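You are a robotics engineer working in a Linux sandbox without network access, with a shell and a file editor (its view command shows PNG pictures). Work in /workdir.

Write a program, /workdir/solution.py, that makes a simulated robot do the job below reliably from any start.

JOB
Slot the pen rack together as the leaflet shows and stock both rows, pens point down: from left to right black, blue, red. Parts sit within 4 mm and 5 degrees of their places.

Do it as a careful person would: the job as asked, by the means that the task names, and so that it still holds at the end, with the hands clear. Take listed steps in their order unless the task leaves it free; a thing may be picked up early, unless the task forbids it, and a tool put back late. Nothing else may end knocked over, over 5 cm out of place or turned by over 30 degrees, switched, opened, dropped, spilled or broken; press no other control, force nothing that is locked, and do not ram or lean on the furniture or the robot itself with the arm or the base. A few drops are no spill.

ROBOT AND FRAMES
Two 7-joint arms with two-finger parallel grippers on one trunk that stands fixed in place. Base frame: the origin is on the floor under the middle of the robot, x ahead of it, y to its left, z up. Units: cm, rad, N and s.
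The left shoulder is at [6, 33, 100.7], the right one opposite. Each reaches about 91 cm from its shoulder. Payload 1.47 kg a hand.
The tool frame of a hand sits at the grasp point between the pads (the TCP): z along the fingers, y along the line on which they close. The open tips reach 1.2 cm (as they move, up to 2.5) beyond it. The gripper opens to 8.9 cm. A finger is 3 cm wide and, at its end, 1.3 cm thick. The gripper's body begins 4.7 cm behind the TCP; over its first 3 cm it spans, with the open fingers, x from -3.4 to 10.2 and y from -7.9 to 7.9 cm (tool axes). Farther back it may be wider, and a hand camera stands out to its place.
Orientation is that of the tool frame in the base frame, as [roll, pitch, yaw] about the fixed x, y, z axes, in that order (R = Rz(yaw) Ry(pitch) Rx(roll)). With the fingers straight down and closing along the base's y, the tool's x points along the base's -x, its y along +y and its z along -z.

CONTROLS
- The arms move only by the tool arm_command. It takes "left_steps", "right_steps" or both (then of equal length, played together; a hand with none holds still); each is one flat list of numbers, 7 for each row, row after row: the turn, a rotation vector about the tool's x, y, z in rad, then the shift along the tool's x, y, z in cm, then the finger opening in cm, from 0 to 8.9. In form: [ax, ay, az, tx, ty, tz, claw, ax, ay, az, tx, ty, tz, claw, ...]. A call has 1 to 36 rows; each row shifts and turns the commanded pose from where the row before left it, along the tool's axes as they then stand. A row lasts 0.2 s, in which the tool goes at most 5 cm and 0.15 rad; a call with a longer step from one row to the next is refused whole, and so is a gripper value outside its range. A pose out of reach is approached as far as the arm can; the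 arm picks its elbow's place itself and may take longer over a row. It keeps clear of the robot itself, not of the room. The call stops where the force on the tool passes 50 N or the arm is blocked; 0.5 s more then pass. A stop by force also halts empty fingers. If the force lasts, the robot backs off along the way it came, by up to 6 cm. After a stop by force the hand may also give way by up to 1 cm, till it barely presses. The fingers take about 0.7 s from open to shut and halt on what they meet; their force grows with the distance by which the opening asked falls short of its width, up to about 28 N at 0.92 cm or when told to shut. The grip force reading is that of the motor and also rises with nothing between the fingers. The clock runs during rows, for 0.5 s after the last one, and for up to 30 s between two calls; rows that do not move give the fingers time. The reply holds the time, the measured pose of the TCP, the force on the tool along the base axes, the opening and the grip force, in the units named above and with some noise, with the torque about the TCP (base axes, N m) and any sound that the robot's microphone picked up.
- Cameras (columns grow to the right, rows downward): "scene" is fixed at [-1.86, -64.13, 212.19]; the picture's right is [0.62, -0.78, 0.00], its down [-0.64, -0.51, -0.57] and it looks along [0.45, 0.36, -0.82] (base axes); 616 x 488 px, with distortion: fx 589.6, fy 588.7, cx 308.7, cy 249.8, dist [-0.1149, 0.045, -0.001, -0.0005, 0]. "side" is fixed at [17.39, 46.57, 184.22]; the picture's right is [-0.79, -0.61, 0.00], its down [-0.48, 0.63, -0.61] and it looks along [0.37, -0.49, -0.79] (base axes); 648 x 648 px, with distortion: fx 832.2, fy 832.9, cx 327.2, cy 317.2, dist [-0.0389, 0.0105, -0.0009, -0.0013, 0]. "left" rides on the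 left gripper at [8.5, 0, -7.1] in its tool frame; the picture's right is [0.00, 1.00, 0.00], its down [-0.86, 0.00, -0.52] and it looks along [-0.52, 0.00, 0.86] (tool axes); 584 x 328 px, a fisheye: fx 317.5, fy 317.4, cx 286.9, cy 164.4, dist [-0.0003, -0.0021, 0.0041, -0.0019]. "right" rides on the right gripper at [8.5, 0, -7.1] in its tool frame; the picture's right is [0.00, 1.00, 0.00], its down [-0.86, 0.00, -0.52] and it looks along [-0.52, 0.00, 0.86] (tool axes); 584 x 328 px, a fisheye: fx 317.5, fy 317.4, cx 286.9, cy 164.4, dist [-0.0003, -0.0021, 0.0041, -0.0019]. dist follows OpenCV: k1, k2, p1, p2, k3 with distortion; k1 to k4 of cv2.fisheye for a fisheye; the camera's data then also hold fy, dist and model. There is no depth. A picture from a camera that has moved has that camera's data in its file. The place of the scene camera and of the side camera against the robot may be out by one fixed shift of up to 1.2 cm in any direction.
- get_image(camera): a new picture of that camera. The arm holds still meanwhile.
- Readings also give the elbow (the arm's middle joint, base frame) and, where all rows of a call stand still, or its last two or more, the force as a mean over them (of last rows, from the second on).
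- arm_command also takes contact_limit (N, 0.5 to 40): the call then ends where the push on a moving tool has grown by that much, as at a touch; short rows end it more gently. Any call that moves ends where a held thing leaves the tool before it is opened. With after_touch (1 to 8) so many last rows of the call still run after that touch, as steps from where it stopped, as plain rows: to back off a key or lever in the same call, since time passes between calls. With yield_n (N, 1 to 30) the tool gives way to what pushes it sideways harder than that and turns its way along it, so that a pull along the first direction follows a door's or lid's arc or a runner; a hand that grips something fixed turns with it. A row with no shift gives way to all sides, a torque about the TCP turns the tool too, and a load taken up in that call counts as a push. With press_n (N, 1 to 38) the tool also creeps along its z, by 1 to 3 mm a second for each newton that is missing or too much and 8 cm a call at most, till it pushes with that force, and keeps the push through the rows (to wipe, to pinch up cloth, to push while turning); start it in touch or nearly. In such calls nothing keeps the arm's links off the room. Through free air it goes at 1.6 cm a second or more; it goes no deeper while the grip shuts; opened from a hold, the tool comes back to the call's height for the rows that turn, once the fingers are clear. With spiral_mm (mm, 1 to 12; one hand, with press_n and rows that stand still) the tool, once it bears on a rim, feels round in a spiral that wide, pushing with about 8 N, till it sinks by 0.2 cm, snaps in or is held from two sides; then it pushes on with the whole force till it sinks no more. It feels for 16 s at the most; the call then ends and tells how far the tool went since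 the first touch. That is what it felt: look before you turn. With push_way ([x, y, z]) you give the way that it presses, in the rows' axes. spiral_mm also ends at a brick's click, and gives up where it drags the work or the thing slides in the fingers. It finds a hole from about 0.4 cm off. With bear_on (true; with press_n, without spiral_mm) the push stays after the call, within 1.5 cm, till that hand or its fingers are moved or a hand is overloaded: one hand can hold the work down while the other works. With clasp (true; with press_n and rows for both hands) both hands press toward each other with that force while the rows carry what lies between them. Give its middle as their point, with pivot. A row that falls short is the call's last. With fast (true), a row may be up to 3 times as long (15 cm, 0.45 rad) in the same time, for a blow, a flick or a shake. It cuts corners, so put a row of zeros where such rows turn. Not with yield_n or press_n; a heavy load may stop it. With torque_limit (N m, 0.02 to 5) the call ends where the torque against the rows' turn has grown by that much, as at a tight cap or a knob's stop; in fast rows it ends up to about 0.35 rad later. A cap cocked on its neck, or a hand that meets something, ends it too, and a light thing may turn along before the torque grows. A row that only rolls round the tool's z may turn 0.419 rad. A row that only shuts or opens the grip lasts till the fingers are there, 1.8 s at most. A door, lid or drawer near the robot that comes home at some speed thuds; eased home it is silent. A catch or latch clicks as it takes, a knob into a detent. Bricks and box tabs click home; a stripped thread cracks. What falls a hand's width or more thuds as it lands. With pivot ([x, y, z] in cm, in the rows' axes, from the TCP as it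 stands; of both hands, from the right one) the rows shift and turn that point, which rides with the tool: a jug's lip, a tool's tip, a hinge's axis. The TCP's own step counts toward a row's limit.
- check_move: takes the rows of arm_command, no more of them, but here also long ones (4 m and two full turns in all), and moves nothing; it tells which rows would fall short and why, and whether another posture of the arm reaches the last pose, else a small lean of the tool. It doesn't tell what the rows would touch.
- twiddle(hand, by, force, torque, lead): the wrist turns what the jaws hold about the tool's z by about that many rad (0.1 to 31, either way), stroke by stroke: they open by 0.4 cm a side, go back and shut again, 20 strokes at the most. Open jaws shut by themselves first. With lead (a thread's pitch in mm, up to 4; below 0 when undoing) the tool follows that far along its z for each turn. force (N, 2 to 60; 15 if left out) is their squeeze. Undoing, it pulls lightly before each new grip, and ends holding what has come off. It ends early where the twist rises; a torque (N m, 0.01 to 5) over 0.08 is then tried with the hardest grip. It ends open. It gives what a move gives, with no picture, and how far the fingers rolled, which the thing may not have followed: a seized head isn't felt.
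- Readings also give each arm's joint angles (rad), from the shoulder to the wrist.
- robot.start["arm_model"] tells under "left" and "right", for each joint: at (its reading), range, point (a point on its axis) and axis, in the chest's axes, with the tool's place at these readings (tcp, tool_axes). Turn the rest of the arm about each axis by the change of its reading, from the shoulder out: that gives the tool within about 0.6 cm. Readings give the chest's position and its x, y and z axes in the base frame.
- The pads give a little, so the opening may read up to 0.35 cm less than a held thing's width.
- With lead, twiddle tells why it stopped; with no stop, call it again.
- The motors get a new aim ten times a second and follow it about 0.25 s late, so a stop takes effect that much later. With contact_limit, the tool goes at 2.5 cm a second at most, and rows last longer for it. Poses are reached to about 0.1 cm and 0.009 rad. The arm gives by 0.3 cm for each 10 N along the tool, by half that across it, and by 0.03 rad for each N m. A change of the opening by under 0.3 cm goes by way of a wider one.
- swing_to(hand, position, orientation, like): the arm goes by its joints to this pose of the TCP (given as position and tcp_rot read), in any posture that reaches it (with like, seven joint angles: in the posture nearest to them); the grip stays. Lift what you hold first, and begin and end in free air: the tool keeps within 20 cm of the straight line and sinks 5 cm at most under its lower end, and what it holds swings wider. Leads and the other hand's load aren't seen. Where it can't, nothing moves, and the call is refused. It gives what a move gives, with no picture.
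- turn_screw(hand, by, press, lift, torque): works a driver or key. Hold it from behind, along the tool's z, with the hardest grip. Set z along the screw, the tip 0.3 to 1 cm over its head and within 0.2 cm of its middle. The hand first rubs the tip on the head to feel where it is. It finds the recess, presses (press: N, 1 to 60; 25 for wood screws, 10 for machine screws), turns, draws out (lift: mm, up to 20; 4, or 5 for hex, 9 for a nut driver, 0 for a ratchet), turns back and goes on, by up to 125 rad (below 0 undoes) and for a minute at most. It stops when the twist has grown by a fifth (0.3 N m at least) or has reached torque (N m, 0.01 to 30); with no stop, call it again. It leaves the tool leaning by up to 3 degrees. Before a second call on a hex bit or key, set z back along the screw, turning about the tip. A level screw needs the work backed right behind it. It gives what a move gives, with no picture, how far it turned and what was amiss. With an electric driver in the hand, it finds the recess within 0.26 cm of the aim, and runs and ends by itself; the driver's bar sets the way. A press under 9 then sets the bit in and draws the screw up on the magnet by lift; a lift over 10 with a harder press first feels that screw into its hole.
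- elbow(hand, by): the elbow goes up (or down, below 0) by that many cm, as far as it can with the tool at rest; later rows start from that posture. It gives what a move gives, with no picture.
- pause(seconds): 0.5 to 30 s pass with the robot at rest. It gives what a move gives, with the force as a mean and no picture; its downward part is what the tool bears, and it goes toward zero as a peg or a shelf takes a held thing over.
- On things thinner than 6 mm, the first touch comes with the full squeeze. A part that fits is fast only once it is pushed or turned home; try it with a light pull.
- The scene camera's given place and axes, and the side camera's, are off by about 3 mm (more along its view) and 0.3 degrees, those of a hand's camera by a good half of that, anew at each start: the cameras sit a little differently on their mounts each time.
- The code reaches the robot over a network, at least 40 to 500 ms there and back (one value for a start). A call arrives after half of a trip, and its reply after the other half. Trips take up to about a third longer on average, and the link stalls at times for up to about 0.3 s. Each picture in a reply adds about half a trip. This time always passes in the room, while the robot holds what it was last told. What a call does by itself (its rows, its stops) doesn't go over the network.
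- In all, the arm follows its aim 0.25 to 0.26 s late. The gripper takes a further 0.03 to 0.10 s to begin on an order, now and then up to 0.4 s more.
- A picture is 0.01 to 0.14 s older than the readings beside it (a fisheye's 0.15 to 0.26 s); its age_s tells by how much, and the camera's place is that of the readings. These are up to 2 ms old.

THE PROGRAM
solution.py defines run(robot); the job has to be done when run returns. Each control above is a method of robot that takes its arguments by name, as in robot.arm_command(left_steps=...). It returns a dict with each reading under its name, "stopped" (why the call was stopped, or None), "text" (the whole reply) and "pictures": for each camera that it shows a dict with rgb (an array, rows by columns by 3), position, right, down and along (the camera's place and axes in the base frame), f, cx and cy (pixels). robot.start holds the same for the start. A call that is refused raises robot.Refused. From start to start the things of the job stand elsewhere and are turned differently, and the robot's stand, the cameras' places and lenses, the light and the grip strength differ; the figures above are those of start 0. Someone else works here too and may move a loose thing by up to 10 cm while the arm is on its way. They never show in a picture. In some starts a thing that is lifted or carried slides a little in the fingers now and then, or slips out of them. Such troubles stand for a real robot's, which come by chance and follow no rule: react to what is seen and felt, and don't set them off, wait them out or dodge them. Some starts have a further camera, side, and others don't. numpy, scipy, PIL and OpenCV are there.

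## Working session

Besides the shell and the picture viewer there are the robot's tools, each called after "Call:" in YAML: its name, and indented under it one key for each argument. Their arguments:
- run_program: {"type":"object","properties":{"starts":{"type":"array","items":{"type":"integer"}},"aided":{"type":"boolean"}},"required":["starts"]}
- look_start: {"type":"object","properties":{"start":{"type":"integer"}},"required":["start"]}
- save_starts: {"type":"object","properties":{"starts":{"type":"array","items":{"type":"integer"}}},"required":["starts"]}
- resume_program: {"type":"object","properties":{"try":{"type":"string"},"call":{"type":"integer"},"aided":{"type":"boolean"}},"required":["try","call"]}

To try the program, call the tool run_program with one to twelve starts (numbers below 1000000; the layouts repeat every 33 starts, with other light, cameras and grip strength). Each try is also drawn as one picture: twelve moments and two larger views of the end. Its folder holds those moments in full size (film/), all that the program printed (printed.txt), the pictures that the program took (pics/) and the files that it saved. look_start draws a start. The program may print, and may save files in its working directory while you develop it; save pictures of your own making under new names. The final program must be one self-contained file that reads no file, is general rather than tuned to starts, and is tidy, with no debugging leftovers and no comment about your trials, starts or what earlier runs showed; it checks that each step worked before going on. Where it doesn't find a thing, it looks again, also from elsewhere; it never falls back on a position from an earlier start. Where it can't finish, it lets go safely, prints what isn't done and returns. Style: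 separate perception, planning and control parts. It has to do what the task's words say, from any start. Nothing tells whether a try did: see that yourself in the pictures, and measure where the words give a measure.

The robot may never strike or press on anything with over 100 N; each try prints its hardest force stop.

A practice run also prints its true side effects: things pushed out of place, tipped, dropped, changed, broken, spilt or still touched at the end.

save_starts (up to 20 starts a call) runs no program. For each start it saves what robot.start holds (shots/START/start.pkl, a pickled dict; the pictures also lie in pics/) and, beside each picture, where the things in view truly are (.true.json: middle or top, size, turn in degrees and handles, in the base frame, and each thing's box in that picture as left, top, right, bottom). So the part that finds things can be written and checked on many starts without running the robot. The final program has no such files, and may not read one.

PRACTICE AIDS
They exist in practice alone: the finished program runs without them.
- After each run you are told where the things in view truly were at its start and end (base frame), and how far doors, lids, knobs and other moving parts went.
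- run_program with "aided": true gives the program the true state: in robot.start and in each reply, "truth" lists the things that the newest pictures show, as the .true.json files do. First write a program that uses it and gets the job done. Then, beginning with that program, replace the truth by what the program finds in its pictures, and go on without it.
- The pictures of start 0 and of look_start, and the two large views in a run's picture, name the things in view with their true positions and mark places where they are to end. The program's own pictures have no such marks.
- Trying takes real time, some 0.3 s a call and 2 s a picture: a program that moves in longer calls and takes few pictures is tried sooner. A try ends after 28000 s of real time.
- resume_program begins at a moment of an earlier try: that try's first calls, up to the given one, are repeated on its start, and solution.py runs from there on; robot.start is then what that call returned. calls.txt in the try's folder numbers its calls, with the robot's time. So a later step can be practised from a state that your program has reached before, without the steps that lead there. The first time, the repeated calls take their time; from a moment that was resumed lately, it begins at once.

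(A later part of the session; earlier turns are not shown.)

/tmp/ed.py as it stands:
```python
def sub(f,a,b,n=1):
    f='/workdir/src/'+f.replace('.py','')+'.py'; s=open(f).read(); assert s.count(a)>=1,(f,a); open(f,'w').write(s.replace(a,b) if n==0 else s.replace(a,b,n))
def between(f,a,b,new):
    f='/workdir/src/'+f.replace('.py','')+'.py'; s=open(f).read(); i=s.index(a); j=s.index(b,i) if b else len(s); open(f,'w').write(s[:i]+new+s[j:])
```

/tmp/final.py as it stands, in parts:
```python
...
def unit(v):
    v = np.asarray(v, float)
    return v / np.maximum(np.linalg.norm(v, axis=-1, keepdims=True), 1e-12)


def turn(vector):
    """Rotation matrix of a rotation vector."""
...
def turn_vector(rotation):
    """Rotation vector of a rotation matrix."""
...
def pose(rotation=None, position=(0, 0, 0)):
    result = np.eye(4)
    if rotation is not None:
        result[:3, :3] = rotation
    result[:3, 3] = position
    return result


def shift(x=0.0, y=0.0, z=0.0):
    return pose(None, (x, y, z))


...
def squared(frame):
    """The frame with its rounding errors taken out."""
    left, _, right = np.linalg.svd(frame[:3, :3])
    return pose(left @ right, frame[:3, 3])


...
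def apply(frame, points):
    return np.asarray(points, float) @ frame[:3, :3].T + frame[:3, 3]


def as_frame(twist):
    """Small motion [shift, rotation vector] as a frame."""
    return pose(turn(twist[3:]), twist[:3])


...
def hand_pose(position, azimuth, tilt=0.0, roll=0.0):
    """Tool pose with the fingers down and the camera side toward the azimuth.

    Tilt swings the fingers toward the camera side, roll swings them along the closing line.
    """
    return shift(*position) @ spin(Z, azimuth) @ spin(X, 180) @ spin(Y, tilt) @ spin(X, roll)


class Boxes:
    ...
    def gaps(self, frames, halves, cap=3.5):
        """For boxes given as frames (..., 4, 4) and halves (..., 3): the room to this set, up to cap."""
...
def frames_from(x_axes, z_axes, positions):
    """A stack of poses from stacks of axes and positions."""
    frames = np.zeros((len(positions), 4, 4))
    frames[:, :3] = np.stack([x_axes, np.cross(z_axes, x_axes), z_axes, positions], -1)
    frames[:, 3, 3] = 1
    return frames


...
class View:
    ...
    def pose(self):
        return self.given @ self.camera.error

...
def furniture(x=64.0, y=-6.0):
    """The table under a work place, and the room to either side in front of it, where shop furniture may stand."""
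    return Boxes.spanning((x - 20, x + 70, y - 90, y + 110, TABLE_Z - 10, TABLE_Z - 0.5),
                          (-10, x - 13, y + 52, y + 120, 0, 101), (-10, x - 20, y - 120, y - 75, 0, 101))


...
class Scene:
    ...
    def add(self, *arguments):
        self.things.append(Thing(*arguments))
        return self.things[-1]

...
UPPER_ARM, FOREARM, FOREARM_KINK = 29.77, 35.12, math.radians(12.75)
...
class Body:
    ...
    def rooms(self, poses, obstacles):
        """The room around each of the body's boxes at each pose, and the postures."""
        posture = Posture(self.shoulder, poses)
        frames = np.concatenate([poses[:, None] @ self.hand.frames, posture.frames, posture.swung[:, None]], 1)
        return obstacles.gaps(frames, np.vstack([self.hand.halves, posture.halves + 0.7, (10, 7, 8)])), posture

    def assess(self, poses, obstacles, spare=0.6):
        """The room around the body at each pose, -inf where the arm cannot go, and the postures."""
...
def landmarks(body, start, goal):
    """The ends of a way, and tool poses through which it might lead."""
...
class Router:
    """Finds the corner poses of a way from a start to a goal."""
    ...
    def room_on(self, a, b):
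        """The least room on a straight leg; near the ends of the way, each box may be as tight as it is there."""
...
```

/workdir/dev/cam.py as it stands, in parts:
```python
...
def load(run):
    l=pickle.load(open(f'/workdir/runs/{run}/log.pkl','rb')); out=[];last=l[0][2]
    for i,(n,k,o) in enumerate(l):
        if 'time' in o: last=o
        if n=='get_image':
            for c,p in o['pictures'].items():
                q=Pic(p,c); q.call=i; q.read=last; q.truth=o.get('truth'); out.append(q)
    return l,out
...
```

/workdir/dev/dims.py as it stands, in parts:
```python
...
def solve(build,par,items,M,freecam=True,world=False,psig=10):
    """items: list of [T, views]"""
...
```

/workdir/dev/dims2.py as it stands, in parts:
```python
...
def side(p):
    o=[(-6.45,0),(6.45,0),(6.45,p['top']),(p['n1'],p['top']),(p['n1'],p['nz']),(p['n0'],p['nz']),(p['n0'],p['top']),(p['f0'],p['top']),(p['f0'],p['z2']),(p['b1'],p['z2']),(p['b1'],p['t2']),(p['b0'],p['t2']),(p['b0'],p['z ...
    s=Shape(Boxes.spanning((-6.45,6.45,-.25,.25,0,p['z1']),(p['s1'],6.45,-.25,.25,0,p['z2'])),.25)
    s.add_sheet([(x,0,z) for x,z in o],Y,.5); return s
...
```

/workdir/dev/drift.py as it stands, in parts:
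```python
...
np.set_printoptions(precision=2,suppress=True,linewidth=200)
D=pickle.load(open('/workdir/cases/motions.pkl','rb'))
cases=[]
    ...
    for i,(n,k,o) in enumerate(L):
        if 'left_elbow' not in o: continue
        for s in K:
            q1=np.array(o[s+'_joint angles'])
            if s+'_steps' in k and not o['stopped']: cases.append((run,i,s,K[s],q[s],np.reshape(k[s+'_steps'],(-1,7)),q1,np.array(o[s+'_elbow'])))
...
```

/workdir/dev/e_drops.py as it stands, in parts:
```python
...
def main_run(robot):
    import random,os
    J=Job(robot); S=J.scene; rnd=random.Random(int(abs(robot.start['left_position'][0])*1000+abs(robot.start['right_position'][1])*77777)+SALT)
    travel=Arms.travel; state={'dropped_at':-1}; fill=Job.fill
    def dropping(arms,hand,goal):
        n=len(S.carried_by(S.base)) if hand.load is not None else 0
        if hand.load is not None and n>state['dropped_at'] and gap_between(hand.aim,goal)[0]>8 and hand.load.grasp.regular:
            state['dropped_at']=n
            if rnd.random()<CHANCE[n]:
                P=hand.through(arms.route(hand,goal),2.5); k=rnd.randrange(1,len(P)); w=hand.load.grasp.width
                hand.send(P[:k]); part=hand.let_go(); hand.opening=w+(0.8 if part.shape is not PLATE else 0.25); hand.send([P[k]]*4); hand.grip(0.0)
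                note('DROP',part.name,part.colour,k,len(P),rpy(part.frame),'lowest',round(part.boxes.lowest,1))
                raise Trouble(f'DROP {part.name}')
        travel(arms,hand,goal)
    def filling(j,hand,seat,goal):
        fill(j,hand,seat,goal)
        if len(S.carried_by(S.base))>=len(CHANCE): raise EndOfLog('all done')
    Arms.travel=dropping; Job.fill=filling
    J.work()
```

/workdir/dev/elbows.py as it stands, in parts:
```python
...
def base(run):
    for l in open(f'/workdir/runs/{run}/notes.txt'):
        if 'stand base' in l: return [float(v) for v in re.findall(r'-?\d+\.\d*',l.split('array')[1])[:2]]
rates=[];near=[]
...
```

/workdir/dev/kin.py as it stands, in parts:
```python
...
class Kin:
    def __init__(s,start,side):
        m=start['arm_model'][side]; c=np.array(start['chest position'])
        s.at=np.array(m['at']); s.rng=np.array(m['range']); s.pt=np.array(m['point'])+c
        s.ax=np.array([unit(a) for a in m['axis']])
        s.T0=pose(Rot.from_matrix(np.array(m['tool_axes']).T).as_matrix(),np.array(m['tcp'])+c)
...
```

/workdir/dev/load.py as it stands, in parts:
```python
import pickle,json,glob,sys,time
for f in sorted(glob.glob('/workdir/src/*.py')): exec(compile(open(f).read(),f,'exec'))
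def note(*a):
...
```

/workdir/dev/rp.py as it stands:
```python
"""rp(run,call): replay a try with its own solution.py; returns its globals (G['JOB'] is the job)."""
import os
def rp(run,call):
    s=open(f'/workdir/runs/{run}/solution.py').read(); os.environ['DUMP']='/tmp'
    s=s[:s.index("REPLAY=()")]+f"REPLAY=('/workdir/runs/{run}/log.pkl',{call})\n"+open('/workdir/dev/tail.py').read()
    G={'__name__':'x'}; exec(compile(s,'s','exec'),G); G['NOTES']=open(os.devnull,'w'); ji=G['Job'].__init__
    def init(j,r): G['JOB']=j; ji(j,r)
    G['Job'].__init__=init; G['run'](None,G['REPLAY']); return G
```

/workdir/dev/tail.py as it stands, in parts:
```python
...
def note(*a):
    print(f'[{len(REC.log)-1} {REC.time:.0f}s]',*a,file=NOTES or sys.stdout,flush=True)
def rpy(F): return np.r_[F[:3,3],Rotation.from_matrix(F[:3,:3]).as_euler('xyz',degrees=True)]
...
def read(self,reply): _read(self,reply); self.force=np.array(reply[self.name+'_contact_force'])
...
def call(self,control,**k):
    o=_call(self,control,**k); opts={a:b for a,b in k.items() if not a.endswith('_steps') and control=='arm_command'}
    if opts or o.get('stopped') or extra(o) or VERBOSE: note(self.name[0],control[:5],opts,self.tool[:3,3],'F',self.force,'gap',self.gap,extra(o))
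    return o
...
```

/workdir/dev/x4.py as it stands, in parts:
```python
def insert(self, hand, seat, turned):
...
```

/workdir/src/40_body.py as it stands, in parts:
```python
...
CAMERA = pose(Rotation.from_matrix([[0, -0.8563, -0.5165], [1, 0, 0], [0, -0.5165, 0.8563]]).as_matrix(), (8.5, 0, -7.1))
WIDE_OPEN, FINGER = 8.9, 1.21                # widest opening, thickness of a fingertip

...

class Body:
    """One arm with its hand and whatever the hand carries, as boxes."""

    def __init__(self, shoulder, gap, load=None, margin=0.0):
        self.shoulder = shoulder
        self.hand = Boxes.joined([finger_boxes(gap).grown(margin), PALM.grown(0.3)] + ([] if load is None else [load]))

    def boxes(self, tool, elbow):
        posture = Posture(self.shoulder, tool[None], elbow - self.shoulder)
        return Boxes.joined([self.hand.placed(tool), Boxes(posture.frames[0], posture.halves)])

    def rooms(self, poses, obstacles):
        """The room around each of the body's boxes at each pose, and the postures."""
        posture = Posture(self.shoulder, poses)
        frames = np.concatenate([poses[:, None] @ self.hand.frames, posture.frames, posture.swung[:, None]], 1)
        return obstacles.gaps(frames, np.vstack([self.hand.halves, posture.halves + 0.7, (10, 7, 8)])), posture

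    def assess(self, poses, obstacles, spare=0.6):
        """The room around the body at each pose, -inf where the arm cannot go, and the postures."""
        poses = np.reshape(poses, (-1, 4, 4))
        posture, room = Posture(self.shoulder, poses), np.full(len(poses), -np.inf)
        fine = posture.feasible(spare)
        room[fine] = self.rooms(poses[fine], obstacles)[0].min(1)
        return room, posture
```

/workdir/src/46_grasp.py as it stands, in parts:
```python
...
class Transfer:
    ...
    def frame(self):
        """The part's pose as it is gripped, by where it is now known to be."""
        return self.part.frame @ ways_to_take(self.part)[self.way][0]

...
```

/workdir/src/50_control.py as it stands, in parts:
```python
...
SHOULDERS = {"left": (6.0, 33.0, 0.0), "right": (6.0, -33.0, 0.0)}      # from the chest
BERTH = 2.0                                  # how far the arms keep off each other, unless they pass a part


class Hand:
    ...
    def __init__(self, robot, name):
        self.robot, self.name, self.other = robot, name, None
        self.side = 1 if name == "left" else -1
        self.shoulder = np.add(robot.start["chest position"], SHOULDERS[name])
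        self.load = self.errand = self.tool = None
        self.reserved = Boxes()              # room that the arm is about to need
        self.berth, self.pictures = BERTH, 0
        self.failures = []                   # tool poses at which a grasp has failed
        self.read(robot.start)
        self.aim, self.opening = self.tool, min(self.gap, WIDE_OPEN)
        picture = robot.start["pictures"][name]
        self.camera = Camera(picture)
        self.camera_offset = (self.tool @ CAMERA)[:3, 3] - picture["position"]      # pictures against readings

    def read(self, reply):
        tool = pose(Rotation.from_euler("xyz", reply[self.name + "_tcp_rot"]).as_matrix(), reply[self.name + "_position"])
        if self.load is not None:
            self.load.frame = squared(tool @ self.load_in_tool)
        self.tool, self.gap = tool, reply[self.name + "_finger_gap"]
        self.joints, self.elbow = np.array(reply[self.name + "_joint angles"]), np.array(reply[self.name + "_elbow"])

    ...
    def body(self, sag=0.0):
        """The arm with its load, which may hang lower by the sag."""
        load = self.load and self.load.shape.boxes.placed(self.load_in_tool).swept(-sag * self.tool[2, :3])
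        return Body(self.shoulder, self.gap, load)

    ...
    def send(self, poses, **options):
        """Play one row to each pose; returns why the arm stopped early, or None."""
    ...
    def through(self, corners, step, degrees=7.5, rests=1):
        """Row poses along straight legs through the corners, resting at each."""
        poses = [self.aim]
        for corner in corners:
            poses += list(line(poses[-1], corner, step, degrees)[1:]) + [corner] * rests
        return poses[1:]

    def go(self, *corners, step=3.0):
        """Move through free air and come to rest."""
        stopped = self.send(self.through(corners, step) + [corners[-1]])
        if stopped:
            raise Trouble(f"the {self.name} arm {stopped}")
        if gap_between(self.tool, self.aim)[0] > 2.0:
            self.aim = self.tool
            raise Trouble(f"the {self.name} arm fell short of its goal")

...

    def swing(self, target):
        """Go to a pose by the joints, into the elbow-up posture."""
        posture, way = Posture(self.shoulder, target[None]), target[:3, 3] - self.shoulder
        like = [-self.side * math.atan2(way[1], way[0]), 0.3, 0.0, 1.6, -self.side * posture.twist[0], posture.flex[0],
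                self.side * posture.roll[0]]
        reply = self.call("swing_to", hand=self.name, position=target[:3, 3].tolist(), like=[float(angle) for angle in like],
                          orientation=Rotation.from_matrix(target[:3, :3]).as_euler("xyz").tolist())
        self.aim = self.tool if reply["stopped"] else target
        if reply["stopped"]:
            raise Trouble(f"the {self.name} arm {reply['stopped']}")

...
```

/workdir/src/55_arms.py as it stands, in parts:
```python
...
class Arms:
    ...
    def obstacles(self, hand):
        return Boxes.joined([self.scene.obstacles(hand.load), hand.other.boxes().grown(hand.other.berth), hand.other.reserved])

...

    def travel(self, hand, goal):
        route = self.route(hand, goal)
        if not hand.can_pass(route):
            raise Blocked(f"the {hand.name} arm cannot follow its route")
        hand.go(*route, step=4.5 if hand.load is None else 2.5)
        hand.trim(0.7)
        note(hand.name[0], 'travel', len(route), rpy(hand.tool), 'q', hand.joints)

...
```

```bash
cd /workdir && cat src/46_grasp.py src/47_order.py
```

```text
# ======================================================================
# Planning: grasps
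# ======================================================================

PAD = np.array(list(itertools.product(np.arange(-1.4, 1.5, 0.2), [0], np.arange(-0.6, 2.3, 0.2))))      # points between the pads
BRUSH = 0.4                                  # how far the hand's boxes, which are on the large side, may overlap a thing
RISE = {SIDE: 3.5, HEADER: 3.0, PLATE: 2.5, PEN: 6.0}        # the stroke that frees a part from its stand


class Grasp:
    """A tool pose in a thing's axes, the opening on the way in, the width held, and how awkward it is.

    The pinch is the frame, in the tool's axes, about which the thing could swivel between the pads; its z runs down the thing.
    A regular grasp comes from the thing's top and can take it to its seat. A makeshift one comes
    from the direction given as its approach, and goes deeper than its pose where there is room.
    """

    def __init__(self, tool, opening, width, cost, pinch=(0, 0, 1.2), approach=None, deeper=0.0):
        self.tool, self.opening, self.width, self.cost, self.deeper = tool, opening, width, cost, deeper
        self.regular, self.approach = approach is None, Z if approach is None else approach
        self.pinch = shift(*pinch) @ spin(Y, heading(-tool[2, 2::-2]))

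    def stroke(self, length):
        """Tool poses from the grasp back along its approach."""
        return np.array([moved(self.tool, far * self.approach) for far in np.linspace(0, length, 2 + int(length / 2.5))])

    def clears(self, shape):
        """Whether the open hand keeps off the thing itself."""
        hand = Boxes.joined([finger_boxes(self.opening), PALM.grown(0.35)]).placed(moved(self.tool, -self.deeper * self.approach))
        return shape.boxes.gaps(hand.frames, hand.halves).min() > 0.1


def panel_grasps(shape, spots, azimuths, tilts, opening):
    """Pinches of an upright panel from above; broad, deep ones over its middle are best."""
    grasps = []
    for spot, azimuth, tilt in itertools.product(spots, azimuths, tilts):
        tool = hand_pose(spot, azimuth, tilt)
        touching = PAD[shape.boxes.holds(apply(tool, PAD))]
        if len(touching) > 40:
            pinch, higher = touching.mean(0), shape.boxes.holds(apply(tool, PAD) + SLIDE * Z)
            breadth, lever = np.linalg.norm(touching - pinch, axis=1).mean(), np.linalg.norm((apply(tool, pinch) - shape.middle)[:2])
            grasps.append(Grasp(tool, opening, SHEET, abs(tilt) / 80 + lever / 7 + 0.5 * (1 - len(touching) / len(PAD))
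                                + max(0, 1.1 - breadth) + 0.6 * max(0, 0.6 - higher.mean()), pinch))
    return [grasp for grasp in grasps if grasp.clears(shape)]


def plate_grasps():
    """Pinches of a level plate with the lower corners of the fingertips, from hole to hole or from a hole to an end."""
    near, far, end = COLUMN_Y[0] - HOLE / 2, COLUMN_Y[0] + HOLE / 2, PLATE_LENGTH / 2
    spans = [(-near, near, 0.0), (HOLE / 2, near, 0.3), (far, end, 0.6), (HOLE / 2, end, 0.5)]
    grasps = []
    for (low, high, cost), side, azimuth, tilt in itertools.product(spans, (1, -1), (0, 180), np.arange(17.5, 58, 2.5)):
        width, sine, cosine = high - low, math.sin(math.radians(tilt)), math.cos(math.radians(tilt))
        chord = min(HOLE - 0.16, 0.45 / (sine * cosine))             # of the corner, where it enters the hole
        corner = (shift(0, side * (low + high) / 2, SHEET / 2 - chord * sine * cosine) @ spin(Z, azimuth)
                  @ shift(chord * (sine * sine - 0.5), 0, 0) @ hand_pose((0, 0, 0), 0, tilt))
        tip = fingertip(width)
        grasps.append(Grasp(corner @ shift(1.5, 0, -tip), width + HOLE - FINGER, width, cost + abs(tilt - 32) / 50, (-1.3, 0, tip - 0.2)))
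    return grasps


def rim_grasps(shape, plane):
    """Shallow pinches of a flat part from all round its rim; the y axis of the plane stands on its faces."""
    grasps, depths = [], np.arange(-14, 0, 0.2)
    for angle, aside in itertools.product(range(0, 360, 15), np.arange(-9, 9.1, 1.5)):
        lane = shift(*shape.middle) @ plane @ spin(Y, angle) @ shift(aside)
        touching = shape.boxes.holds(apply(lane, (PAD + depths[:, None, None] * Z).reshape(-1, 3))).reshape(len(depths), -1)
        for first in np.flatnonzero(touching.sum(1) > 55)[:1]:
            tool, pinch = lane @ shift(0, 0, depths[first]), PAD[touching[first]].mean(0)
            cost = 0.2 + np.linalg.norm(apply(tool, pinch) - shape.middle) / 25
            grasps += [Grasp(tool @ spin(Z, roll), 1.7, SHEET, cost, apply(spin(Z, roll), pinch), -lane[:3, 2], 1.2) for roll in (0, 180)]
    return grasps


def edge_grasps(spots, bite):
    """Pinches across a lying thing with the very fingertips.

    Each spot is a frame on the face that lies up, with the jaws closing along its y, and the width and the cost there.
    """
    grasps = []
    for (spot, width, cost), azimuth, tilt, play in itertools.product(spots, (0, 180), (0, 15, -15, 30, -30, 45, -45, 55), (1.4, 0.7)):
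        corner = np.array([-1.5 * np.sign(tilt), 0, fingertip(width)])
        tool = spot @ hand_pose((0, 0, -bite), azimuth, tilt) @ shift(*-corner)
        grasps.append(Grasp(tool, width + play, width, cost + abs(tilt) / 90 + (1.4 - play) / 3, corner - 0.2 * Z, spot[:3, 2], 0.9))
    return grasps


GRASPS = {
    SIDE: panel_grasps(SIDE, [(x, 0, z) for x in (0.4, 1.2, 2.2, 3.2, 4.2) for z in (8.3, 8.8, 9.3, 10.3, 11.0, 11.6, 12.4)],
                       (0, 180), range(-35, 36, 5), 2.4),
    HEADER: panel_grasps(HEADER, [(0, y, z) for y in np.arange(-4.5, 4.6, 1.5) for z in (9.4, 10.3, 11.3, 12.4)],
                         (90, -90), range(-45, 46, 5), 6.0),
    PLATE: plate_grasps(),
    PEN: [Grasp(hand_pose((0, 0, z), 0, tilt) @ shift(0, 0, -1.3), 2.1, 1.1, abs(tilt - 10) / 100 + (z - 9.4) / 4)
          for z in (9.4, 10.3, 11.2, 12.2) for tilt in range(-40, 51, 5)],
}


@functools.cache
def makeshift_grasps(shape):
    """Grasps for a part that lies or leans where it fell."""
    if shape is PEN:
        spots = [(shift(0.5, 0, z) @ spin(Y, 90), 1.1, abs(z - 5) / 8) for z in (2.8, 4.0, 5.2, 6.5, 8.0, 9.5, 11.0, 12.3)]
        grasps = edge_grasps(spots, 0.7)
    elif shape is PLATE:
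        spots = [(shift(0, y, SHEET / 2) @ spin(Z, 90), PLATE_WIDTH, 0.3 - abs(y) / 25) for y in np.arange(-7.2, 7.3, 1.8)]
        grasps = edge_grasps(spots, 0.3) + rim_grasps(shape, spin(X, 90))
    elif shape is SIDE:
        low, post = SHOULDER_Z[0], SIDE_LENGTH / 2 - RISER_X
        spans = [(ROW_X[0], (low + TAB_HEIGHT) / 2, 0, low + TAB_HEIGHT, 0.0), (-6.45, low / 2, 0, low, 0.3),
                 (RISER_X + post / 2, 11.6, 90, post, 0.4)]
        spots = [(shift(x, 0, z) @ spin(X, face) @ shift(0, 0, SHEET / 2) @ spin(Z, azimuth), width, cost)
                 for x, z, azimuth, width, cost in spans for face in (90, -90)]
        grasps = edge_grasps(spots, 0.3) + rim_grasps(shape, np.eye(4))
    else:
        grasps = rim_grasps(shape, spin(Z, 90))
    return [grasp for grasp in grasps if grasp.clears(shape)]


def ways_to_take(part):
    """Turns of a part as it is gripped, each with its cost: a plate looks the same on both faces and a pen all round,
    though a fallen one is best pinched level, and the closing fingers stand the header up in its slot or lean it over."""
    if part.shape is HEADER and part.carrier is not None:
        straight = pose(part.frame[:3, :3].T @ upright(part.frame)[:3, :3])
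        return [(straight @ spin(Y, lean), abs(lean) / 8) for lean in (0, -2, -4, 2, 4)]
    if part.shape is PLATE:
        return [(spin(Y, angle), 0.0) for angle in (0, 180)]
    turns = [spin(Z, angle) for angle in SPINS[part.shape]]
    return [(turn, 6 * abs((part.frame @ turn)[2, 1]) * (part.astray and part.shape is PEN)) for turn in turns]


def with_spins(shape, frames):
    return np.array([frame @ spin(Z, angle) for frame in frames for angle in SPINS[shape]])


def rate_strokes(hand, grasps, frames, length, obstacles, lift=None):
    """How well each grasp suits each of the frames, all along its approach and after a lift: grasps by frames.

    As a last resort the hand may brush against things, but the fingertips must stay above the table.
    """
    ratings = np.zeros((len(grasps), len(frames)))
    for opening in {grasp.opening for grasp in grasps}:
        chosen = [index for index, grasp in enumerate(grasps) if grasp.opening == opening]
        tools = np.array([frames[:, None] @ grasps[index].stroke(length) for index in chosen])
        if lift is not None:
            tools = np.concatenate([tools, shift(*lift / 2) @ tools[:, :, :1], shift(*lift) @ tools[:, :, :1]], 2)
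        room, posture = Body(hand.shoulder, opening).assess(tools, obstacles)
        upward = tools.reshape(-1, 4, 4)[:, 2]
        tips = upward @ (0, 0, fingertip(opening), 1) - abs(upward) @ (1.5, opening / 2 + FINGER, 0, 0)
        merit = np.minimum(room, 1.2) + posture.ease + np.where(room < 0.05, 4 * room - 2.5, 0)
        ratings[chosen] = np.where((room > -BRUSH) & (tips > TABLE_Z - 0.2), merit, -np.inf).reshape(tools.shape[:3]).min(2)
        for failure in hand.failures:
            ratings[chosen] -= np.maximum(1 - np.linalg.norm((tools[:, :, 0] - failure) * [2, 2, 2, 0.4], axis=(2, 3)) / 2, 0)
    return ratings


def way_out(part, obstacles):
    """The shift by which a fallen part comes free most easily."""
    ways = np.vstack([Z, part.frame[:3, :3].T, -part.frame[:3, :3].T, unit(RANDOM.normal(size=(60, 3)) + Z)])
    ways, boxes = ways[ways[:, 2] > 0], part.boxes
    frames = np.array([[shift(*far * way) @ boxes.frames for far in (0.5, 1, 2, 3, 4.5)] for way in ways])
    return 4.5 * ways[(np.minimum(obstacles.gaps(frames, boxes.halves).min(2), 0.3).mean(1) + 0.3 * ways[:, 2]).argmax()]


class Transfer:
    """A hand that is to take a part, its grasp, the index of the way to take it, how good all that is, and the lift if it is not plain."""

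    def __init__(self, hand, part, grasp, way, rating, lift=None):
        self.hand, self.part, self.grasp, self.way, self.rating, self.lift = hand, part, grasp, way, rating, lift

    @property
    def frame(self):
        """The part's pose as it is gripped, by where it is now known to be."""
        return self.part.frame @ ways_to_take(self.part)[self.way][0]

    @property
    def tool(self):
        return self.frame @ self.grasp.tool

    @property
    def approach(self):
        return self.frame[:3, :3] @ self.grasp.approach


def plan_transfer(hand, part, goals, drop, obstacles):
    """How a hand best takes a part with a regular grasp to one of some goals, which lie at the foot of upright strokes."""
    grasps, (turns, costs), goals = GRASPS[part.shape], zip(*ways_to_take(part)), with_spins(part.shape, goals)
    taking = (rate_strokes(hand, grasps, part.frame @ turns, RISE[part.shape], obstacles) - costs) / 2 - [[grasp.cost] for grasp in grasps]
    chosen = np.argsort(-taking.max(1))[:max(1, min(np.isfinite(taking).any(1).sum(), 5000 // len(goals)))]
    placing = rate_strokes(hand, [grasps[index] for index in chosen], goals, drop, obstacles) / 2
    ratings = (taking[chosen, :, None] + placing[:, None] - angles_between(part.frame @ turns, goals) / 600).max(2)
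    best, way = np.unravel_index(ratings.argmax(), ratings.shape)
    return Transfer(hand, part, grasps[chosen[best]], way, ratings.max())


def plan_rescue(hand, part, obstacles):
    """How a hand best gets hold of a fallen part in any way at all, for the other hand to take it over."""
    grasps, (turns, costs) = makeshift_grasps(part.shape) + GRASPS[part.shape], zip(*ways_to_take(part))
    lift = way_out(part, obstacles) if part.astray else RISE[part.shape] * part.frame[:3, 2]
    taking = rate_strokes(hand, grasps, part.frame @ turns, RISE[part.shape], obstacles, lift=lift)
    ratings = (taking - costs) / 2 - [[grasp.cost] for grasp in grasps]
    best, way = np.unravel_index(ratings.argmax(), ratings.shape)
    return Transfer(hand, part, grasps[best], way, ratings.max() - 0.7, lift)


def best_goal(hand, goals, costs, drop, obstacles):
    """Of some poses for the part that a hand holds, the one that it reaches best, or None."""
    part, goals = hand.load, with_spins(hand.load.shape, goals)
    held = Grasp(inverse(hand.load_in_tool), part.grasp.opening, part.grasp.width, 0.0)
    ratings = (rate_strokes(hand, [held], goals, drop, obstacles)[0] - np.repeat(costs, len(SPINS[part.shape]))
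               - angles_between(part.frame[None], goals)[0] / 300)
    return goals[ratings.argmax()] if ratings.max() > -np.inf else None


def second_grasps(giver, goals, drop, obstacles):
    """Transfers, best first, by which the other hand could take a part out of the giver's hand as far as both hands go."""
    part, taker, rise = giver.load, giver.other, RISE[giver.load.shape]
    turns, regular, makeshift = np.array([turn for turn, _ in ways_to_take(part)]), GRASPS[part.shape], makeshift_grasps(part.shape)
    fingers = Body(giver.shoulder, part.grasp.opening).hand.placed(inverse(giver.load_in_tool))
    holding = Boxes.joined(fingers.placed(shift(*far * part.grasp.approach)) for far in (0, rise / 2, rise))
    placing = rate_strokes(taker, regular, with_spins(part.shape, goals[:12]), drop, obstacles).max(1) / 2
    transfers = []
    for grasp, use in zip(regular + makeshift, np.concatenate([np.maximum(placing, -1.2), np.full(len(makeshift), -1.0)])):
        hand = Body(taker.shoulder, grasp.opening).hand
        rooms = holding.gaps((turns[:, None] @ grasp.stroke(rise))[:, :, None] @ hand.frames, hand.halves).min((1, 2))
        transfers += [Transfer(taker, part, grasp, way, use - grasp.cost + min(room, 2.5) / 3) for way, room in enumerate(rooms) if room > 0.8]
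    return sorted(transfers, key=lambda transfer: -transfer.rating)


def plan_handover(giver, goals, drop, obstacles, risk):
    """The pose at which a hand best holds its part out, and the transfer by which the other one takes it there."""
    part, taker, rise, size = giver.load, giver.other, RISE[giver.load.shape], 6000
    rotations = Rotation.from_quat(RANDOM.normal(size=(size, 4))).as_matrix()
    centres = RANDOM.uniform((54, -22, 82), (80, 26, 104), (size, 3))
    frames = frames_from(rotations[..., 0], rotations[..., 2], centres) @ shift(*-part.shape.middle)
    tools = frames[:, None] @ Grasp(inverse(giver.load_in_tool), 0, 0, 0, approach=part.grasp.approach).stroke(rise)
    room, posture = giver.body().assess(tools, obstacles, 1.5)
    merits = np.where(room > 2.5, posture.ease - 0.1 * abs(posture.twist), -np.inf).reshape(tools.shape[:2]).min(1)
    merits -= risk(centres) / 20 + angles_between(giver.aim[None], tools[:, 0])[0] / 300
    frames, tools, merits = (values[np.isfinite(merits)] for values in (frames, tools, merits))
    options = []
    for transfer in second_grasps(giver, goals, drop, obstacles)[:300:5] if len(frames) else ():
        strokes = (frames @ ways_to_take(part)[transfer.way][0])[:, None] @ transfer.grasp.stroke(rise)
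        room, posture = Body(taker.shoulder, transfer.grasp.opening).assess(strokes, obstacles, 1.5)
        totals = merits + np.where(room > 2.0, posture.ease - 0.1 * abs(posture.twist), -np.inf).reshape(strokes.shape[:2]).min(1)
        options += [(transfer.rating + totals[index] / 2, tools[index, 0], strokes[index], transfer) for index in np.argsort(-totals)[:8]]
    for merit, tool, stroke, transfer in sorted(options, key=lambda option: -option[0]):
        arm = Body(giver.shoulder, giver.gap).boxes(tool, giver.shoulder + Z)
        if merit > -np.inf and Body(taker.shoulder, transfer.grasp.opening).assess(stroke, arm)[0].min() > 0.8:
            return tool, transfer
    raise Blocked(f"the hands cannot pass the {part.name} between them")


def plan_rest(hand, places, obstacles):
    """The tool pose at which a hand's load lies as low as it can on one of some places of the table."""
    load, rotations = hand.load.shape, Rotation.from_quat(RANDOM.normal(size=(3000, 4))).as_matrix()
    frames = np.array([pose(rotation) @ shift(*-load.middle) for rotation in rotations])
    heights = np.array([-load.boxes.placed(frame).lowest for frame in frames])
    frames[:, :3, 3] += RANDOM.choice(places, len(frames))[:, :3, 3] * [1, 1, 0] + np.outer(TABLE_Z + heights, Z)
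    tools = frames @ inverse(hand.load_in_tool)
    return tools[np.where(hand.body().assess(tools, obstacles)[0] > 0.03, heights, np.inf).argmin()]


def plan_nudge(hands, home, side, obstacles):
    """The hand that best sets its shut fingers against one edge of the header at home, and its pose there."""
    edge = (0, side * (HEADER_LENGTH / 2 + FINGER), HEADER_HEIGHT - 1.2)
    nudges = [Grasp(hand_pose(edge, azimuth, tilt) @ shift(0, 0, -1.5), 0.0, 0.0, 0.0, approach=side * Y)
              for azimuth in (0, 180) for tilt in range(-40, 41, 5)]
    ratings = np.array([rate_strokes(hand, nudges, home[None], RISE[HEADER], obstacles)[:, 0] for hand in hands])
    hand, best = np.unravel_index(ratings.argmax(), ratings.shape)
    return hands[hand], home @ nudges[best].tool


def line_up(home, ends, targets, lead):
    """The pose nearest to home that points a part's ends at the targets, with the leading end right on its own."""
    swing = np.cross(unit(home[:3, :3] @ (ends[0] - ends[-1])), unit(targets[0] - targets[-1]))
    frame = pose(turn(swing)) @ home
    return moved(frame, targets[lead] - apply(frame, ends[lead]))


# ======================================================================
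# Planning: what to take next
# ======================================================================

HANDY = 0.4                                  # the least rating of a transfer that can be relied on


class Planner:
    """Decides which part is taken next, by which hand, and where it goes."""

    def __init__(self, scene, hands):
        self.scene, self.hands = scene, hands

    def best_transfer(self, parts, goals, drop, extra=Boxes(), without=()):
        return max((plan_transfer(hand, part, goals, drop, Boxes.joined([extra, self.scene.obstacles(part, *without)]))
                    for part in parts for hand in self.hands), key=lambda transfer: transfer.rating)

    def regular_transfer(self, parts, goals, drop):
        """The best transfer, clear of leaning pens if that can be had."""
        best = self.best_transfer(parts, goals, drop, self.scene.leaning(*parts))
        return self.best_transfer(parts, goals, drop) if best.rating < -1 else best

    def any_transfer(self, parts, goals, drop):
        """The best transfer, or where that is poor a better way for the hands to get hold of one of the parts."""
        best = self.regular_transfer(parts, goals, drop)
        rescues = [plan_rescue(hand, part, self.scene.obstacles(part)) for part in parts for hand in self.hands
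                   if best.rating < (0 if part.astray else -1)]
        return max([best] + rescues, key=lambda transfer: transfer.rating)

    def goal_for(self, hand, goals, costs, drop):
        """The goal that suits the part in a hand best, clear of leaning pens if that can be had, or None."""
        options = (best_goal(hand, goals, costs, drop, Boxes.joined([extra, self.scene.obstacles(hand.load)]))
                   for extra in (self.scene.leaning(), Boxes()))
        return next((goal for goal in options if goal is not None), None)

    def standing_sides(self):
        """The room that the side panels will take, with their play."""
        return Boxes.joined(SIDE.boxes.placed(self.scene.home(seat)) for seat in SIDE_SEATS).grown(0.2)

    def handy_places(self, plate, least=-np.inf):
        """Places on the bare table from which a plate can go to either seat once the side panels stand, and their costs."""
        places, grasps = self.scene.bare_places(), GRASPS[PLATE]
        later, ratings = Boxes.joined([self.standing_sides(), self.scene.obstacles(plate)]), np.full(len(places), -np.inf)
        for hand in self.hands if len(places) else ():
            placing = np.min([rate_strokes(hand, grasps, with_spins(PLATE, [self.scene.home(seat)]), seat.hover, later).max(1)
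                              for seat in PLATE_SEATS], 0) / 2 - [grasp.cost for grasp in grasps]
            easy = np.argsort(-placing)[:12:3]
            taking = rate_strokes(hand, [grasps[index] for index in easy], with_spins(PLATE, places), RISE[PLATE], later)
            ratings = np.maximum(ratings, (taking / 2 + placing[easy, None]).reshape(len(easy), -1, 2).max((0, 2)))
        costs = sum(np.linalg.norm(places[:, :3, 3] - thing.middle, axis=1) for thing in (self.scene.base, plate)) / 70 - ratings
        bar = max(least, min(HANDY + 0.15, ratings.max(initial=-np.inf) - 0.1))
        best = [index for index in np.argsort(costs) if ratings[index] > bar][:250]
        return places[best], costs[best]

    def destination(self, part, seat):
        """The goals for a part that is meant for a seat or else for the table, their costs, and the height to come down from."""
        if seat is not None:
            return [self.scene.home(seat)], [0.0], seat.hover
        places, costs = self.handy_places(part)
        if not len(places):
            raise Trouble(f"there is no room on the table for the {part.name}")
        return places, costs, RISE[PLATE]

    def plate_to_stage(self):
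        """A transfer to a handier place for a plate that lies astray or that the side panels would put out of reach, or None."""
        for plate in sorted(self.scene.loose(PLATE), key=lambda plate: (not plate.astray, -plate.frame[0, 3])):
            rating = -np.inf if plate.astray else min(
                self.best_transfer([plate], [self.scene.home(seat)], seat.hover, self.standing_sides(), self.scene.loose(SIDE)).rating
                for seat in PLATE_SEATS)
            note('later', rpy(plate.frame), round(rating, 2))
            places = self.handy_places(plate, max(rating, HANDY) + 0.15 if rating > -np.inf else rating)[0] if rating < HANDY else ()
            if len(places):
                transfer = (self.any_transfer if plate.astray else self.best_transfer)([plate], places, RISE[PLATE])
                if transfer.rating > rating:
                    return transfer
        return None

    def next_transfer(self):
        """The transfer to make and the seat that it is for: plates that must make way, then strays, then for the hardest seat."""
        seats, options = self.scene.open_seats(), []
        staging = self.plate_to_stage() if seats == SIDE_SEATS else None
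        if staging is not None:
            return staging, None
        for seat in seats:
            parts = self.scene.loose(*seat.kind)
            transfers = [self.any_transfer(some, [self.scene.home(seat)], seat.hover)
                         for some in ([part for part in parts if part.astray is astray] for astray in (True, False)) if some]
            transfers = [transfer for transfer in transfers if transfer.rating > -np.inf]
            if transfers:
                options.append(((not transfers[0].part.astray, transfers[-1].rating), transfers[0], seat))
        if not options:
            raise Trouble(f"no part for the {seats[0].name} is to be seen within reach")
        return min(options, key=lambda option: option[0])[1:]
```

```bash
cd /workdir && cat > /tmp/a.py <<'E'
import sys; sys.path.insert(0,'dev')
from rp import rp
G=rp('033_start121',108); globals().update(G); J=G['JOB']; A=J.arms; h=A.hands[0]
print(rpy(h.aim),rpy(h.tool),h.gap,h.joints)
home=hand_pose((41,42,111),0); obs=A.obstacles(h); b=h.body()
R=Router(b,h.aim,home,obs); print('end rooms',R.end_rooms.round(2),R.cramped)
nodes=landmarks(b,h.aim,home); rooms,p=b.assess(nodes,obs,0.1)
for i,n in enumerate(nodes[:40]):
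    print(i,rpy(n),round(rooms[i],2),'spare',round(p.spare[i],2),'flex',round(p.flex[i],2),'tw',round(p.twist[i],2),round(R.room_on(nodes[0],n),2))
for t in J.scene.things:
    print(t.name,t.frame[:3,3],b.rooms(h.aim[None],t.boxes)[0].min().round(2))
print('furn',b.rooms(h.aim[None],J.scene.furniture)[0].round(2))
E
OMP_NUM_THREADS=1 python3 /tmp/a.py
```

```text
Trouble: there is no free way for the arm.
ENDOFLOG end
[  84.46   44.03   79.41 -179.7   -28.21  -20.29] [  84.58   43.95   79.41 -179.39  -28.19  -20.28] 5.97 [-0.52  1.24  0.68  0.95 -0.51  0.68 -0.4 ]
end rooms [[2.35 2.39 3.23 3.27 3.5  3.5  2.89 3.5  3.5  3.5  3.5  3.5  3.5  3.5  0.36]
 [3.5  3.5  3.5  3.5  3.5  3.5  3.5  3.5  3.5  3.5  3.5  3.5  3.5  3.5  3.5 ]] False
0 [  84.46   44.03   79.41 -179.7   -28.21  -20.29] 0.36 spare 2.57 flex 0.66 tw -0.4 inf
1 [ 41.  42. 111. 180.   0.   0.] 3.5 spare 19.72 flex 1.52 tw -0.0 -1.04
2 [  84.46   44.03   82.41 -179.7   -28.21  -20.29] 0.21 spare 2.63 flex 0.7 tw -0.38 0.21
3 [  80.5    43.47   82.41 -179.7   -28.21  -20.29] -0.07 spare 6.48 flex 0.57 tw -0.45 -1.03
4 [  74.56   42.64   82.41 -179.7   -28.21  -20.29] -2.37 spare 12.15 flex 0.44 tw -0.58 -3.27
5 [  84.46   44.03   86.41 -179.7   -28.21  -20.29] 0.22 spare 2.48 flex 0.77 tw -0.35 0.18
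6 [  80.5    43.47   86.41 -179.7   -28.21  -20.29] 1.05 spare 6.35 flex 0.63 tw -0.41 -1.25
7 [  74.56   42.64   86.41 -179.7   -28.21  -20.29] -0.97 spare 12.09 flex 0.5 tw -0.51 -1.54
8 [  84.46   44.03   91.41 -179.7   -28.21  -20.29] 1.14 spare 1.95 flex 0.87 tw -0.32 0.18
9 [  80.5    43.47   91.41 -179.7   -28.21  -20.29] 2.17 spare 5.81 flex 0.73 tw -0.37 -1.11
10 [  74.56   42.64   91.41 -179.7   -28.21  -20.29] 1.84 spare 11.55 flex 0.6 tw -0.44 -1.28
11 [  84.46   44.03   97.41 -179.7   -28.21  -20.29] 3.3 spare 0.81 flex 1.04 tw -0.29 0.18
12 [  80.5    43.47   97.41 -179.7   -28.21  -20.29] 3.15 spare 4.6 flex 0.86 tw -0.33 -0.83
13 [  74.56   42.64   97.41 -179.7   -28.21  -20.29] 3.5 spare 10.26 flex 0.73 tw -0.37 -1.35
14 [  82.23   44.83   83.82 -179.7   -28.21  -20.29] -0.93 spare 4.54 flex 0.66 tw -0.41 -1.53
15 [  79.12   45.94   89.99 -179.7   -28.21  -20.29] 2.42 spare 6.73 flex 0.7 tw -0.41 -1.53
16 [  79.51   43.34   79.41 -179.7   -28.21  -20.29] -0.85 spare 7.33 flex 0.5 tw -0.51 -1.87
17 [  72.57   42.36   79.41 -179.7   -28.21  -20.29] -2.02 spare 13.79 flex 0.36 tw -0.69 -3.45
18 [  84.46   49.03   79.41 -179.7   -28.21  -20.29] -0.5 spare 1.41 flex 0.75 tw -0.4 -0.5
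19 [  84.46   56.03   79.41 -179.7   -28.21  -20.29] -inf spare -0.73 flex 0.97 tw -0.38 -inf
20 [  84.46   44.03   97.   -165.87    5.08 -101.36] -inf spare -3.1 flex 1.36 tw 0.0 -inf
21 [  84.46   44.03   97.   -167.62   -8.54  -47.92] -inf spare -3.1 flex 1.36 tw -0.0 -inf
22 [ 84.46  44.03  97.   180.   -15.     8.01] -inf spare -3.1 flex 1.36 tw -0.0 -inf
23 [ 84.46  44.03  97.   167.62  -8.54  63.94] -inf spare -3.1 flex 1.36 tw -0.0 -inf
24 [ 84.46  44.03  97.   165.87   5.08 117.38] -inf spare -3.1 flex 1.36 tw 0.0 -inf
25 [  76.54   42.92   97.   -165.87    5.08 -101.36] 3.5 spare 4.57 flex 1.05 tw 0.0 -0.42
26 [  76.54   42.92   97.   -167.62   -8.54  -47.92] 3.5 spare 4.57 flex 1.05 tw -0.0 -0.53
27 [ 76.54  42.92  97.   180.   -15.     8.01] 3.5 spare 4.57 flex 1.05 tw -0.0 -0.73
28 [ 76.54  42.92  97.   167.62  -8.54  63.94] 3.5 spare 4.57 flex 1.05 tw -0.0 -0.87
29 [ 76.54  42.92  97.   165.87   5.08 117.38] 3.5 spare 4.57 flex 1.05 tw 0.0 -1.06
30 [  84.46   44.03  106.   -165.87    5.08 -101.36] -inf spare -6.04 flex 1.48 tw 0.0 -inf
31 [  84.46   44.03  106.   -167.62   -8.54  -47.92] -inf spare -6.04 flex 1.48 tw -0.0 -inf
32 [ 84.46  44.03 106.   180.   -15.     8.01] -inf spare -6.04 flex 1.48 tw -0.0 -inf
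33 [ 84.46  44.03 106.   167.62  -8.54  63.94] -inf spare -6.04 flex 1.48 tw -0.0 -inf
34 [ 84.46  44.03 106.   165.87   5.08 117.38] -inf spare -6.04 flex 1.48 tw 0.0 -inf
35 [  76.54   42.92  106.   -165.87    5.08 -101.36] 3.5 spare 1.28 flex 1.35 tw 0.0 -0.25
36 [  76.54   42.92  106.   -167.62   -8.54  -47.92] 3.5 spare 1.28 flex 1.35 tw -0.0 -0.41
37 [ 76.54  42.92 106.   180.   -15.     8.01] 3.5 spare 1.28 flex 1.35 tw -0.0 -0.52
38 [ 76.54  42.92 106.   167.62  -8.54  63.94] 3.5 spare 1.28 flex 1.35 tw -0.0 -0.72
39 [ 76.54  42.92 106.   165.87   5.08 117.38] 3.5 spare 1.28 flex 1.35 tw 0.0 -0.94
base [65.93  7.   74.03] 3.5
panel holder [69.73 30.11 74.  ] 3.5
pen block [61.46 -9.75 74.01] 3.5
leaflet [93.53 -2.35 74.  ] 3.5
hole plate [84.47 43.98 74.25] 2.35
hole plate [66.96 56.5  74.27] 3.5
side panel [69.8  30.07 74.56] 3.5
header [73.95 31.74 74.57] 2.89
side panel [65.59 28.45 74.57] 3.5
pen [59.26 -5.43 74.67] 3.5
pen [59.05 -9.65 74.72] 3.5
pen [ 58.8  -13.88  74.66] 3.5
pen [64.07 -5.66 74.67] 3.5
pen [63.83 -9.87 74.63] 3.5
pen [ 63.65 -14.09  74.61] 3.5
furn [[3.35 3.39 3.5  3.5  3.5  3.5  3.5  3.5  3.5  3.5  3.5  3.5  3.5  3.5  0.36]]
```

```bash
cd /workdir && cat > /tmp/e1.py <<'E'
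exec(open('/tmp/ed.py').read())
sub('40_body','''class Body:
''','''class Chain:
    """An arm's joints. It follows the tool with the least joint motion, so its elbow drifts, and may sink to one side."""

    def __init__(self, model, chest):
        self.rest, self.points, self.axes = np.array(model["at"]), np.add(model["point"], chest), unit(model["axis"])
        self.tool = squared(pose(np.transpose(model["tool_axes"]), np.add(model["tcp"], chest)))

    def place(self, joints):
        """A point on each joint's axis, the axes, and the tool pose."""
        frame, points, axes = np.eye(4), [], []
        for point, axis, angle in zip(self.points, self.axes, joints - self.rest):
            points.append(apply(frame, point))
            axes.append(frame[:3, :3] @ axis)
            frame = frame @ shift(*point) @ pose(turn(angle * axis)) @ shift(*-point)
        return np.array(points), np.array(axes), frame @ self.tool

    def elbows(self, joints, poses):
        """The frames of the elbow, with z along its axis, as the tool goes through the poses from where the joints put it."""
        (points, axes, tool), hinges = self.place(joints), []
        for target in poses:
            for share in (0.5, 1.0, 1.0):
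                slopes = np.hstack([np.cross(axes, tool[:3, 3] - points) / UPPER_ARM, axes])
                miss = np.append((target - tool)[:3, 3] / UPPER_ARM, turn_vector(target[:3, :3] @ tool[:3, :3].T))
                joints = joints + share * slopes @ np.linalg.solve(slopes.T @ slopes + 1e-3 * np.eye(6), miss)
                points, axes, tool = self.place(joints)
            hinges.append((axes[2], axes[3], points[3]))
        return frames_from(*np.swapaxes(hinges, 0, 1))


class Body:
''')
sub('40_body','''WIDE_OPEN, FINGER =''','''ELBOW = (6.0, 6.0, 12.5)                     # halves of a box round its housing, which stands out along its axis
WIDE_OPEN, FINGER =''')
sub('50_control','''        self.load = self.errand''','''        self.chain = Chain(robot.start["arm_model"][name], robot.start["chest position"])
        self.load = self.errand''')
sub('50_control','''    def go(self, *corners, step=3.0):
        """Move through free air and come to rest."""
        stopped = self.send(self.through(corners, step) + [corners[-1]])
''','''    def go(self, *corners, step=3.0):
        self.glide(self.through(corners, step))

    def glide(self, poses):
        """Move through free air and come to rest."""
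        stopped = self.send(poses + poses[-1:])
''')
sub('50_control','''    def swing(self, target):''','''    def lift_elbow(self):
        self.call("elbow", hand=self.name, by=25.0)

    def swing(self, target):''')
sub('55_arms','''        hand.go(*route, step=4.5 if hand.load is None else 2.5)
''','''        poses = hand.through(route, 4.5 if hand.load is None else 2.5)
        while poses:
            count = self.elbow_warning(hand, poses)
            hand.glide(poses[:count])
            poses = poses[count or len(poses):]
            if count:
                note('ELBOW', hand.name, count, len(poses), hand.elbow, hand.joints, hand.tool[:3, 3])
                hand.lift_elbow()
                note('lifted', hand.elbow, hand.joints, hand.tool[:3, 3])
''')
sub('55_arms','''    def travel(self, hand, goal):
''','''    def elbow_warning(self, hand, poses):
        """After how many of the poses the elbow will have sunk toward the furniture, or None."""
        elbows = hand.chain.elbows(hand.joints, [hand.aim] + poses)
        rooms = self.scene.furniture.gaps(elbows, ELBOW, cap=ELBOW_BERTH)
        return next((count for count, room in enumerate(rooms) if room < rooms[0] - 0.2 and abs(elbows[count, 2, 2]) > 0.3), None)

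    def travel(self, hand, goal):
        """Take a hand by a free route to a goal; on the way it stops to lift its elbow where that is needed."""
''')
sub('50_control','''unless they pass a part
''','''unless they pass a part
ELBOW_BERTH = 6.0                            # how far a sunken elbow keeps off the furniture
''')
E
python3 /tmp/e1.py && cat > /tmp/a.py <<'E'
import glob,pickle,time,numpy as np
src=''.join(open(f).read()+'\n\n' for f in sorted(glob.glob('/workdir/src/*.py'))); exec(src)
import re
np.set_printoptions(precision=2,suppress=True,linewidth=200)
D=pickle.load(open('/workdir/cases/motions.pkl','rb')); E=[]; W=[]; t=time.time()
def base(run):
    for l in open(f'/workdir/runs/{run}/notes.txt'):
        if 'stand base' in l: return [float(v) for v in re.findall(r'-?\d+\.\d*',l.split('array')[1])[:2]]
for run,L in D.items():
    C={s:Chain(L[0][2]['arm_model'][s],L[0][2]['chest position']) for s in('left','right')}; prev=None; F=furniture(*base(run))
    for i,(n,k,o) in enumerate(L):
        if 'left_elbow' not in o: continue
        for s in C:
            if s+'_steps' in k and np.abs(np.subtract(o[s+'_joint angles'],prev[s+'_joint angles'])).max()>0.3:
                T=pose(Rotation.from_euler('xyz',prev[s+'_tcp_rot']).as_matrix(),prev[s+'_position']); P=[T]
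                for r in np.reshape(k[s+'_steps'],(-1,7)): P.append(P[-1]@as_frame(np.r_[r[3:6],r[:3]]))
                e=C[s].elbows(np.array(prev[s+'_joint angles']),P); rooms=F.gaps(e,ELBOW,cap=6.0)
                if not o['stopped']: E.append((np.linalg.norm(e[-1,:3,3]-o[s+'_elbow']),run,i,s))
                c=next((count for count, room in enumerate(rooms) if room < rooms[0] - 0.2 and abs(e[count, 2, 2]) > 0.3), None)
                if c: print(run,i,s,c,len(P),rooms.round(1),abs(e[c,2,2]).round(2),bool(o['stopped']))
        prev=o
print(len(E),np.percentile([e[0] for e in E],[50,90,95,99,99.5]),time.time()-t); print(sorted(E)[::-1][:12])
E
OMP_NUM_THREADS=1 python3 /tmp/a.py
```

```text
032_start37 96 left 16 20 [6.  6.  6.  6.  6.  6.  6.  6.  6.  6.  6.  6.  6.  6.  6.  6.  5.4 3.9 3.9 3.9] 0.51 False
032_start41 583 left 26 29 [6.  6.  6.  6.  6.  6.  6.  6.  6.  6.  6.  6.  6.  6.  6.  6.  6.  6.  6.  6.  6.  6.  6.  6.  6.  6.  4.7 4.7 4.7] 0.6 False
032_start54 26 left 22 26 [6.  6.  6.  6.  6.  6.  6.  6.  6.  6.  6.  6.  6.  6.  6.  6.  6.  6.  6.  6.  6.  6.  4.7 3.9 3.9 3.9] 0.47 False
033_start110 509 left 23 26 [6.  6.  6.  6.  6.  6.  6.  6.  6.  6.  6.  6.  6.  6.  6.  6.  6.  6.  6.  6.  6.  6.  5.9 5.4 5.4 5.4] 0.57 False
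033_start115 26 left 24 28 [6.  6.  6.  6.  6.  6.  6.  6.  6.  6.  6.  6.  6.  6.  6.  6.  6.  6.  6.  6.  6.  6.  6.  5.8 4.9 4.1 4.1 4.1] 0.52 False
033_start115 47 left 14 18 [6.  6.  6.  6.  6.  6.  6.  6.  6.  6.  6.  6.  6.  6.  5.6 4.1 4.1 4.1] 0.32 False
033_start115 130 left 6 20 [6.  6.  6.  6.  6.  5.9 5.2 5.1 5.2 5.2 5.1 5.1 5.1 5.1 5.2 5.3 5.4 5.5 5.5 5.5] 0.46 False
033_start115 260 left 9 18 [ 6.   6.   6.   6.   6.   6.   6.   6.   6.   5.4  4.3  3.   1.5  0.4 -0.7 -1.6 -1.6 -1.6] 0.5 False
033_start120 496 left 6 22 [ 6.   6.   6.   6.   6.   5.9  4.1  2.6  1.2  0.1 -0.8 -1.5 -2.1 -2.6 -2.6 -3.4 -4.  -4.5 -5.  -5.5 -5.5 -5.5] 0.88 True
033_start120 537 left 4 15 [ 6.   6.   6.   6.   5.   2.9  0.7 -1.3 -3.3 -5.2 -7.  -7.  -8.1 -8.1 -8.1] 0.74 True
033_start121 101 left 18 25 [6.  6.  6.  6.  6.  6.  6.  6.  6.  6.  6.  6.  6.  6.  6.  6.  6.  6.  5.2 4.4 3.6 2.8 2.  2.  2. ] 0.58 False
2001 [0.3  0.57 0.7  3.22 4.21] 112.37502694129944
[(np.float64(39.76434360792299), '032_start47', 437, 'left'), (np.float64(26.24561328329852), '032_start41', 118, 'right'), (np.float64(25.612266694367356), '032_start30', 117, 'right'), (np.float64(5.671180024889893), '032_start37', 3, 'right'), (np.float64(5.613679114446043), '033_start119', 3, 'right'), (np.float64(4.992727501363318), '032_start30', 509, 'left'), (np.float64(4.934520062132481), '032_start30', 3, 'right'), (np.float64(4.8690805060087925), '033_start120', 1, 'left'), (np.float64(4.793375941575006), '032_start54', 1, 'left'), (np.float64(4.2463735300759895), '033_start118', 1, 'left'), (np.float64(4.210931558006923), '032_start72', 84, 'left'), (np.float64(4.073443396465939), '033_start118', 41, 'right')]
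```

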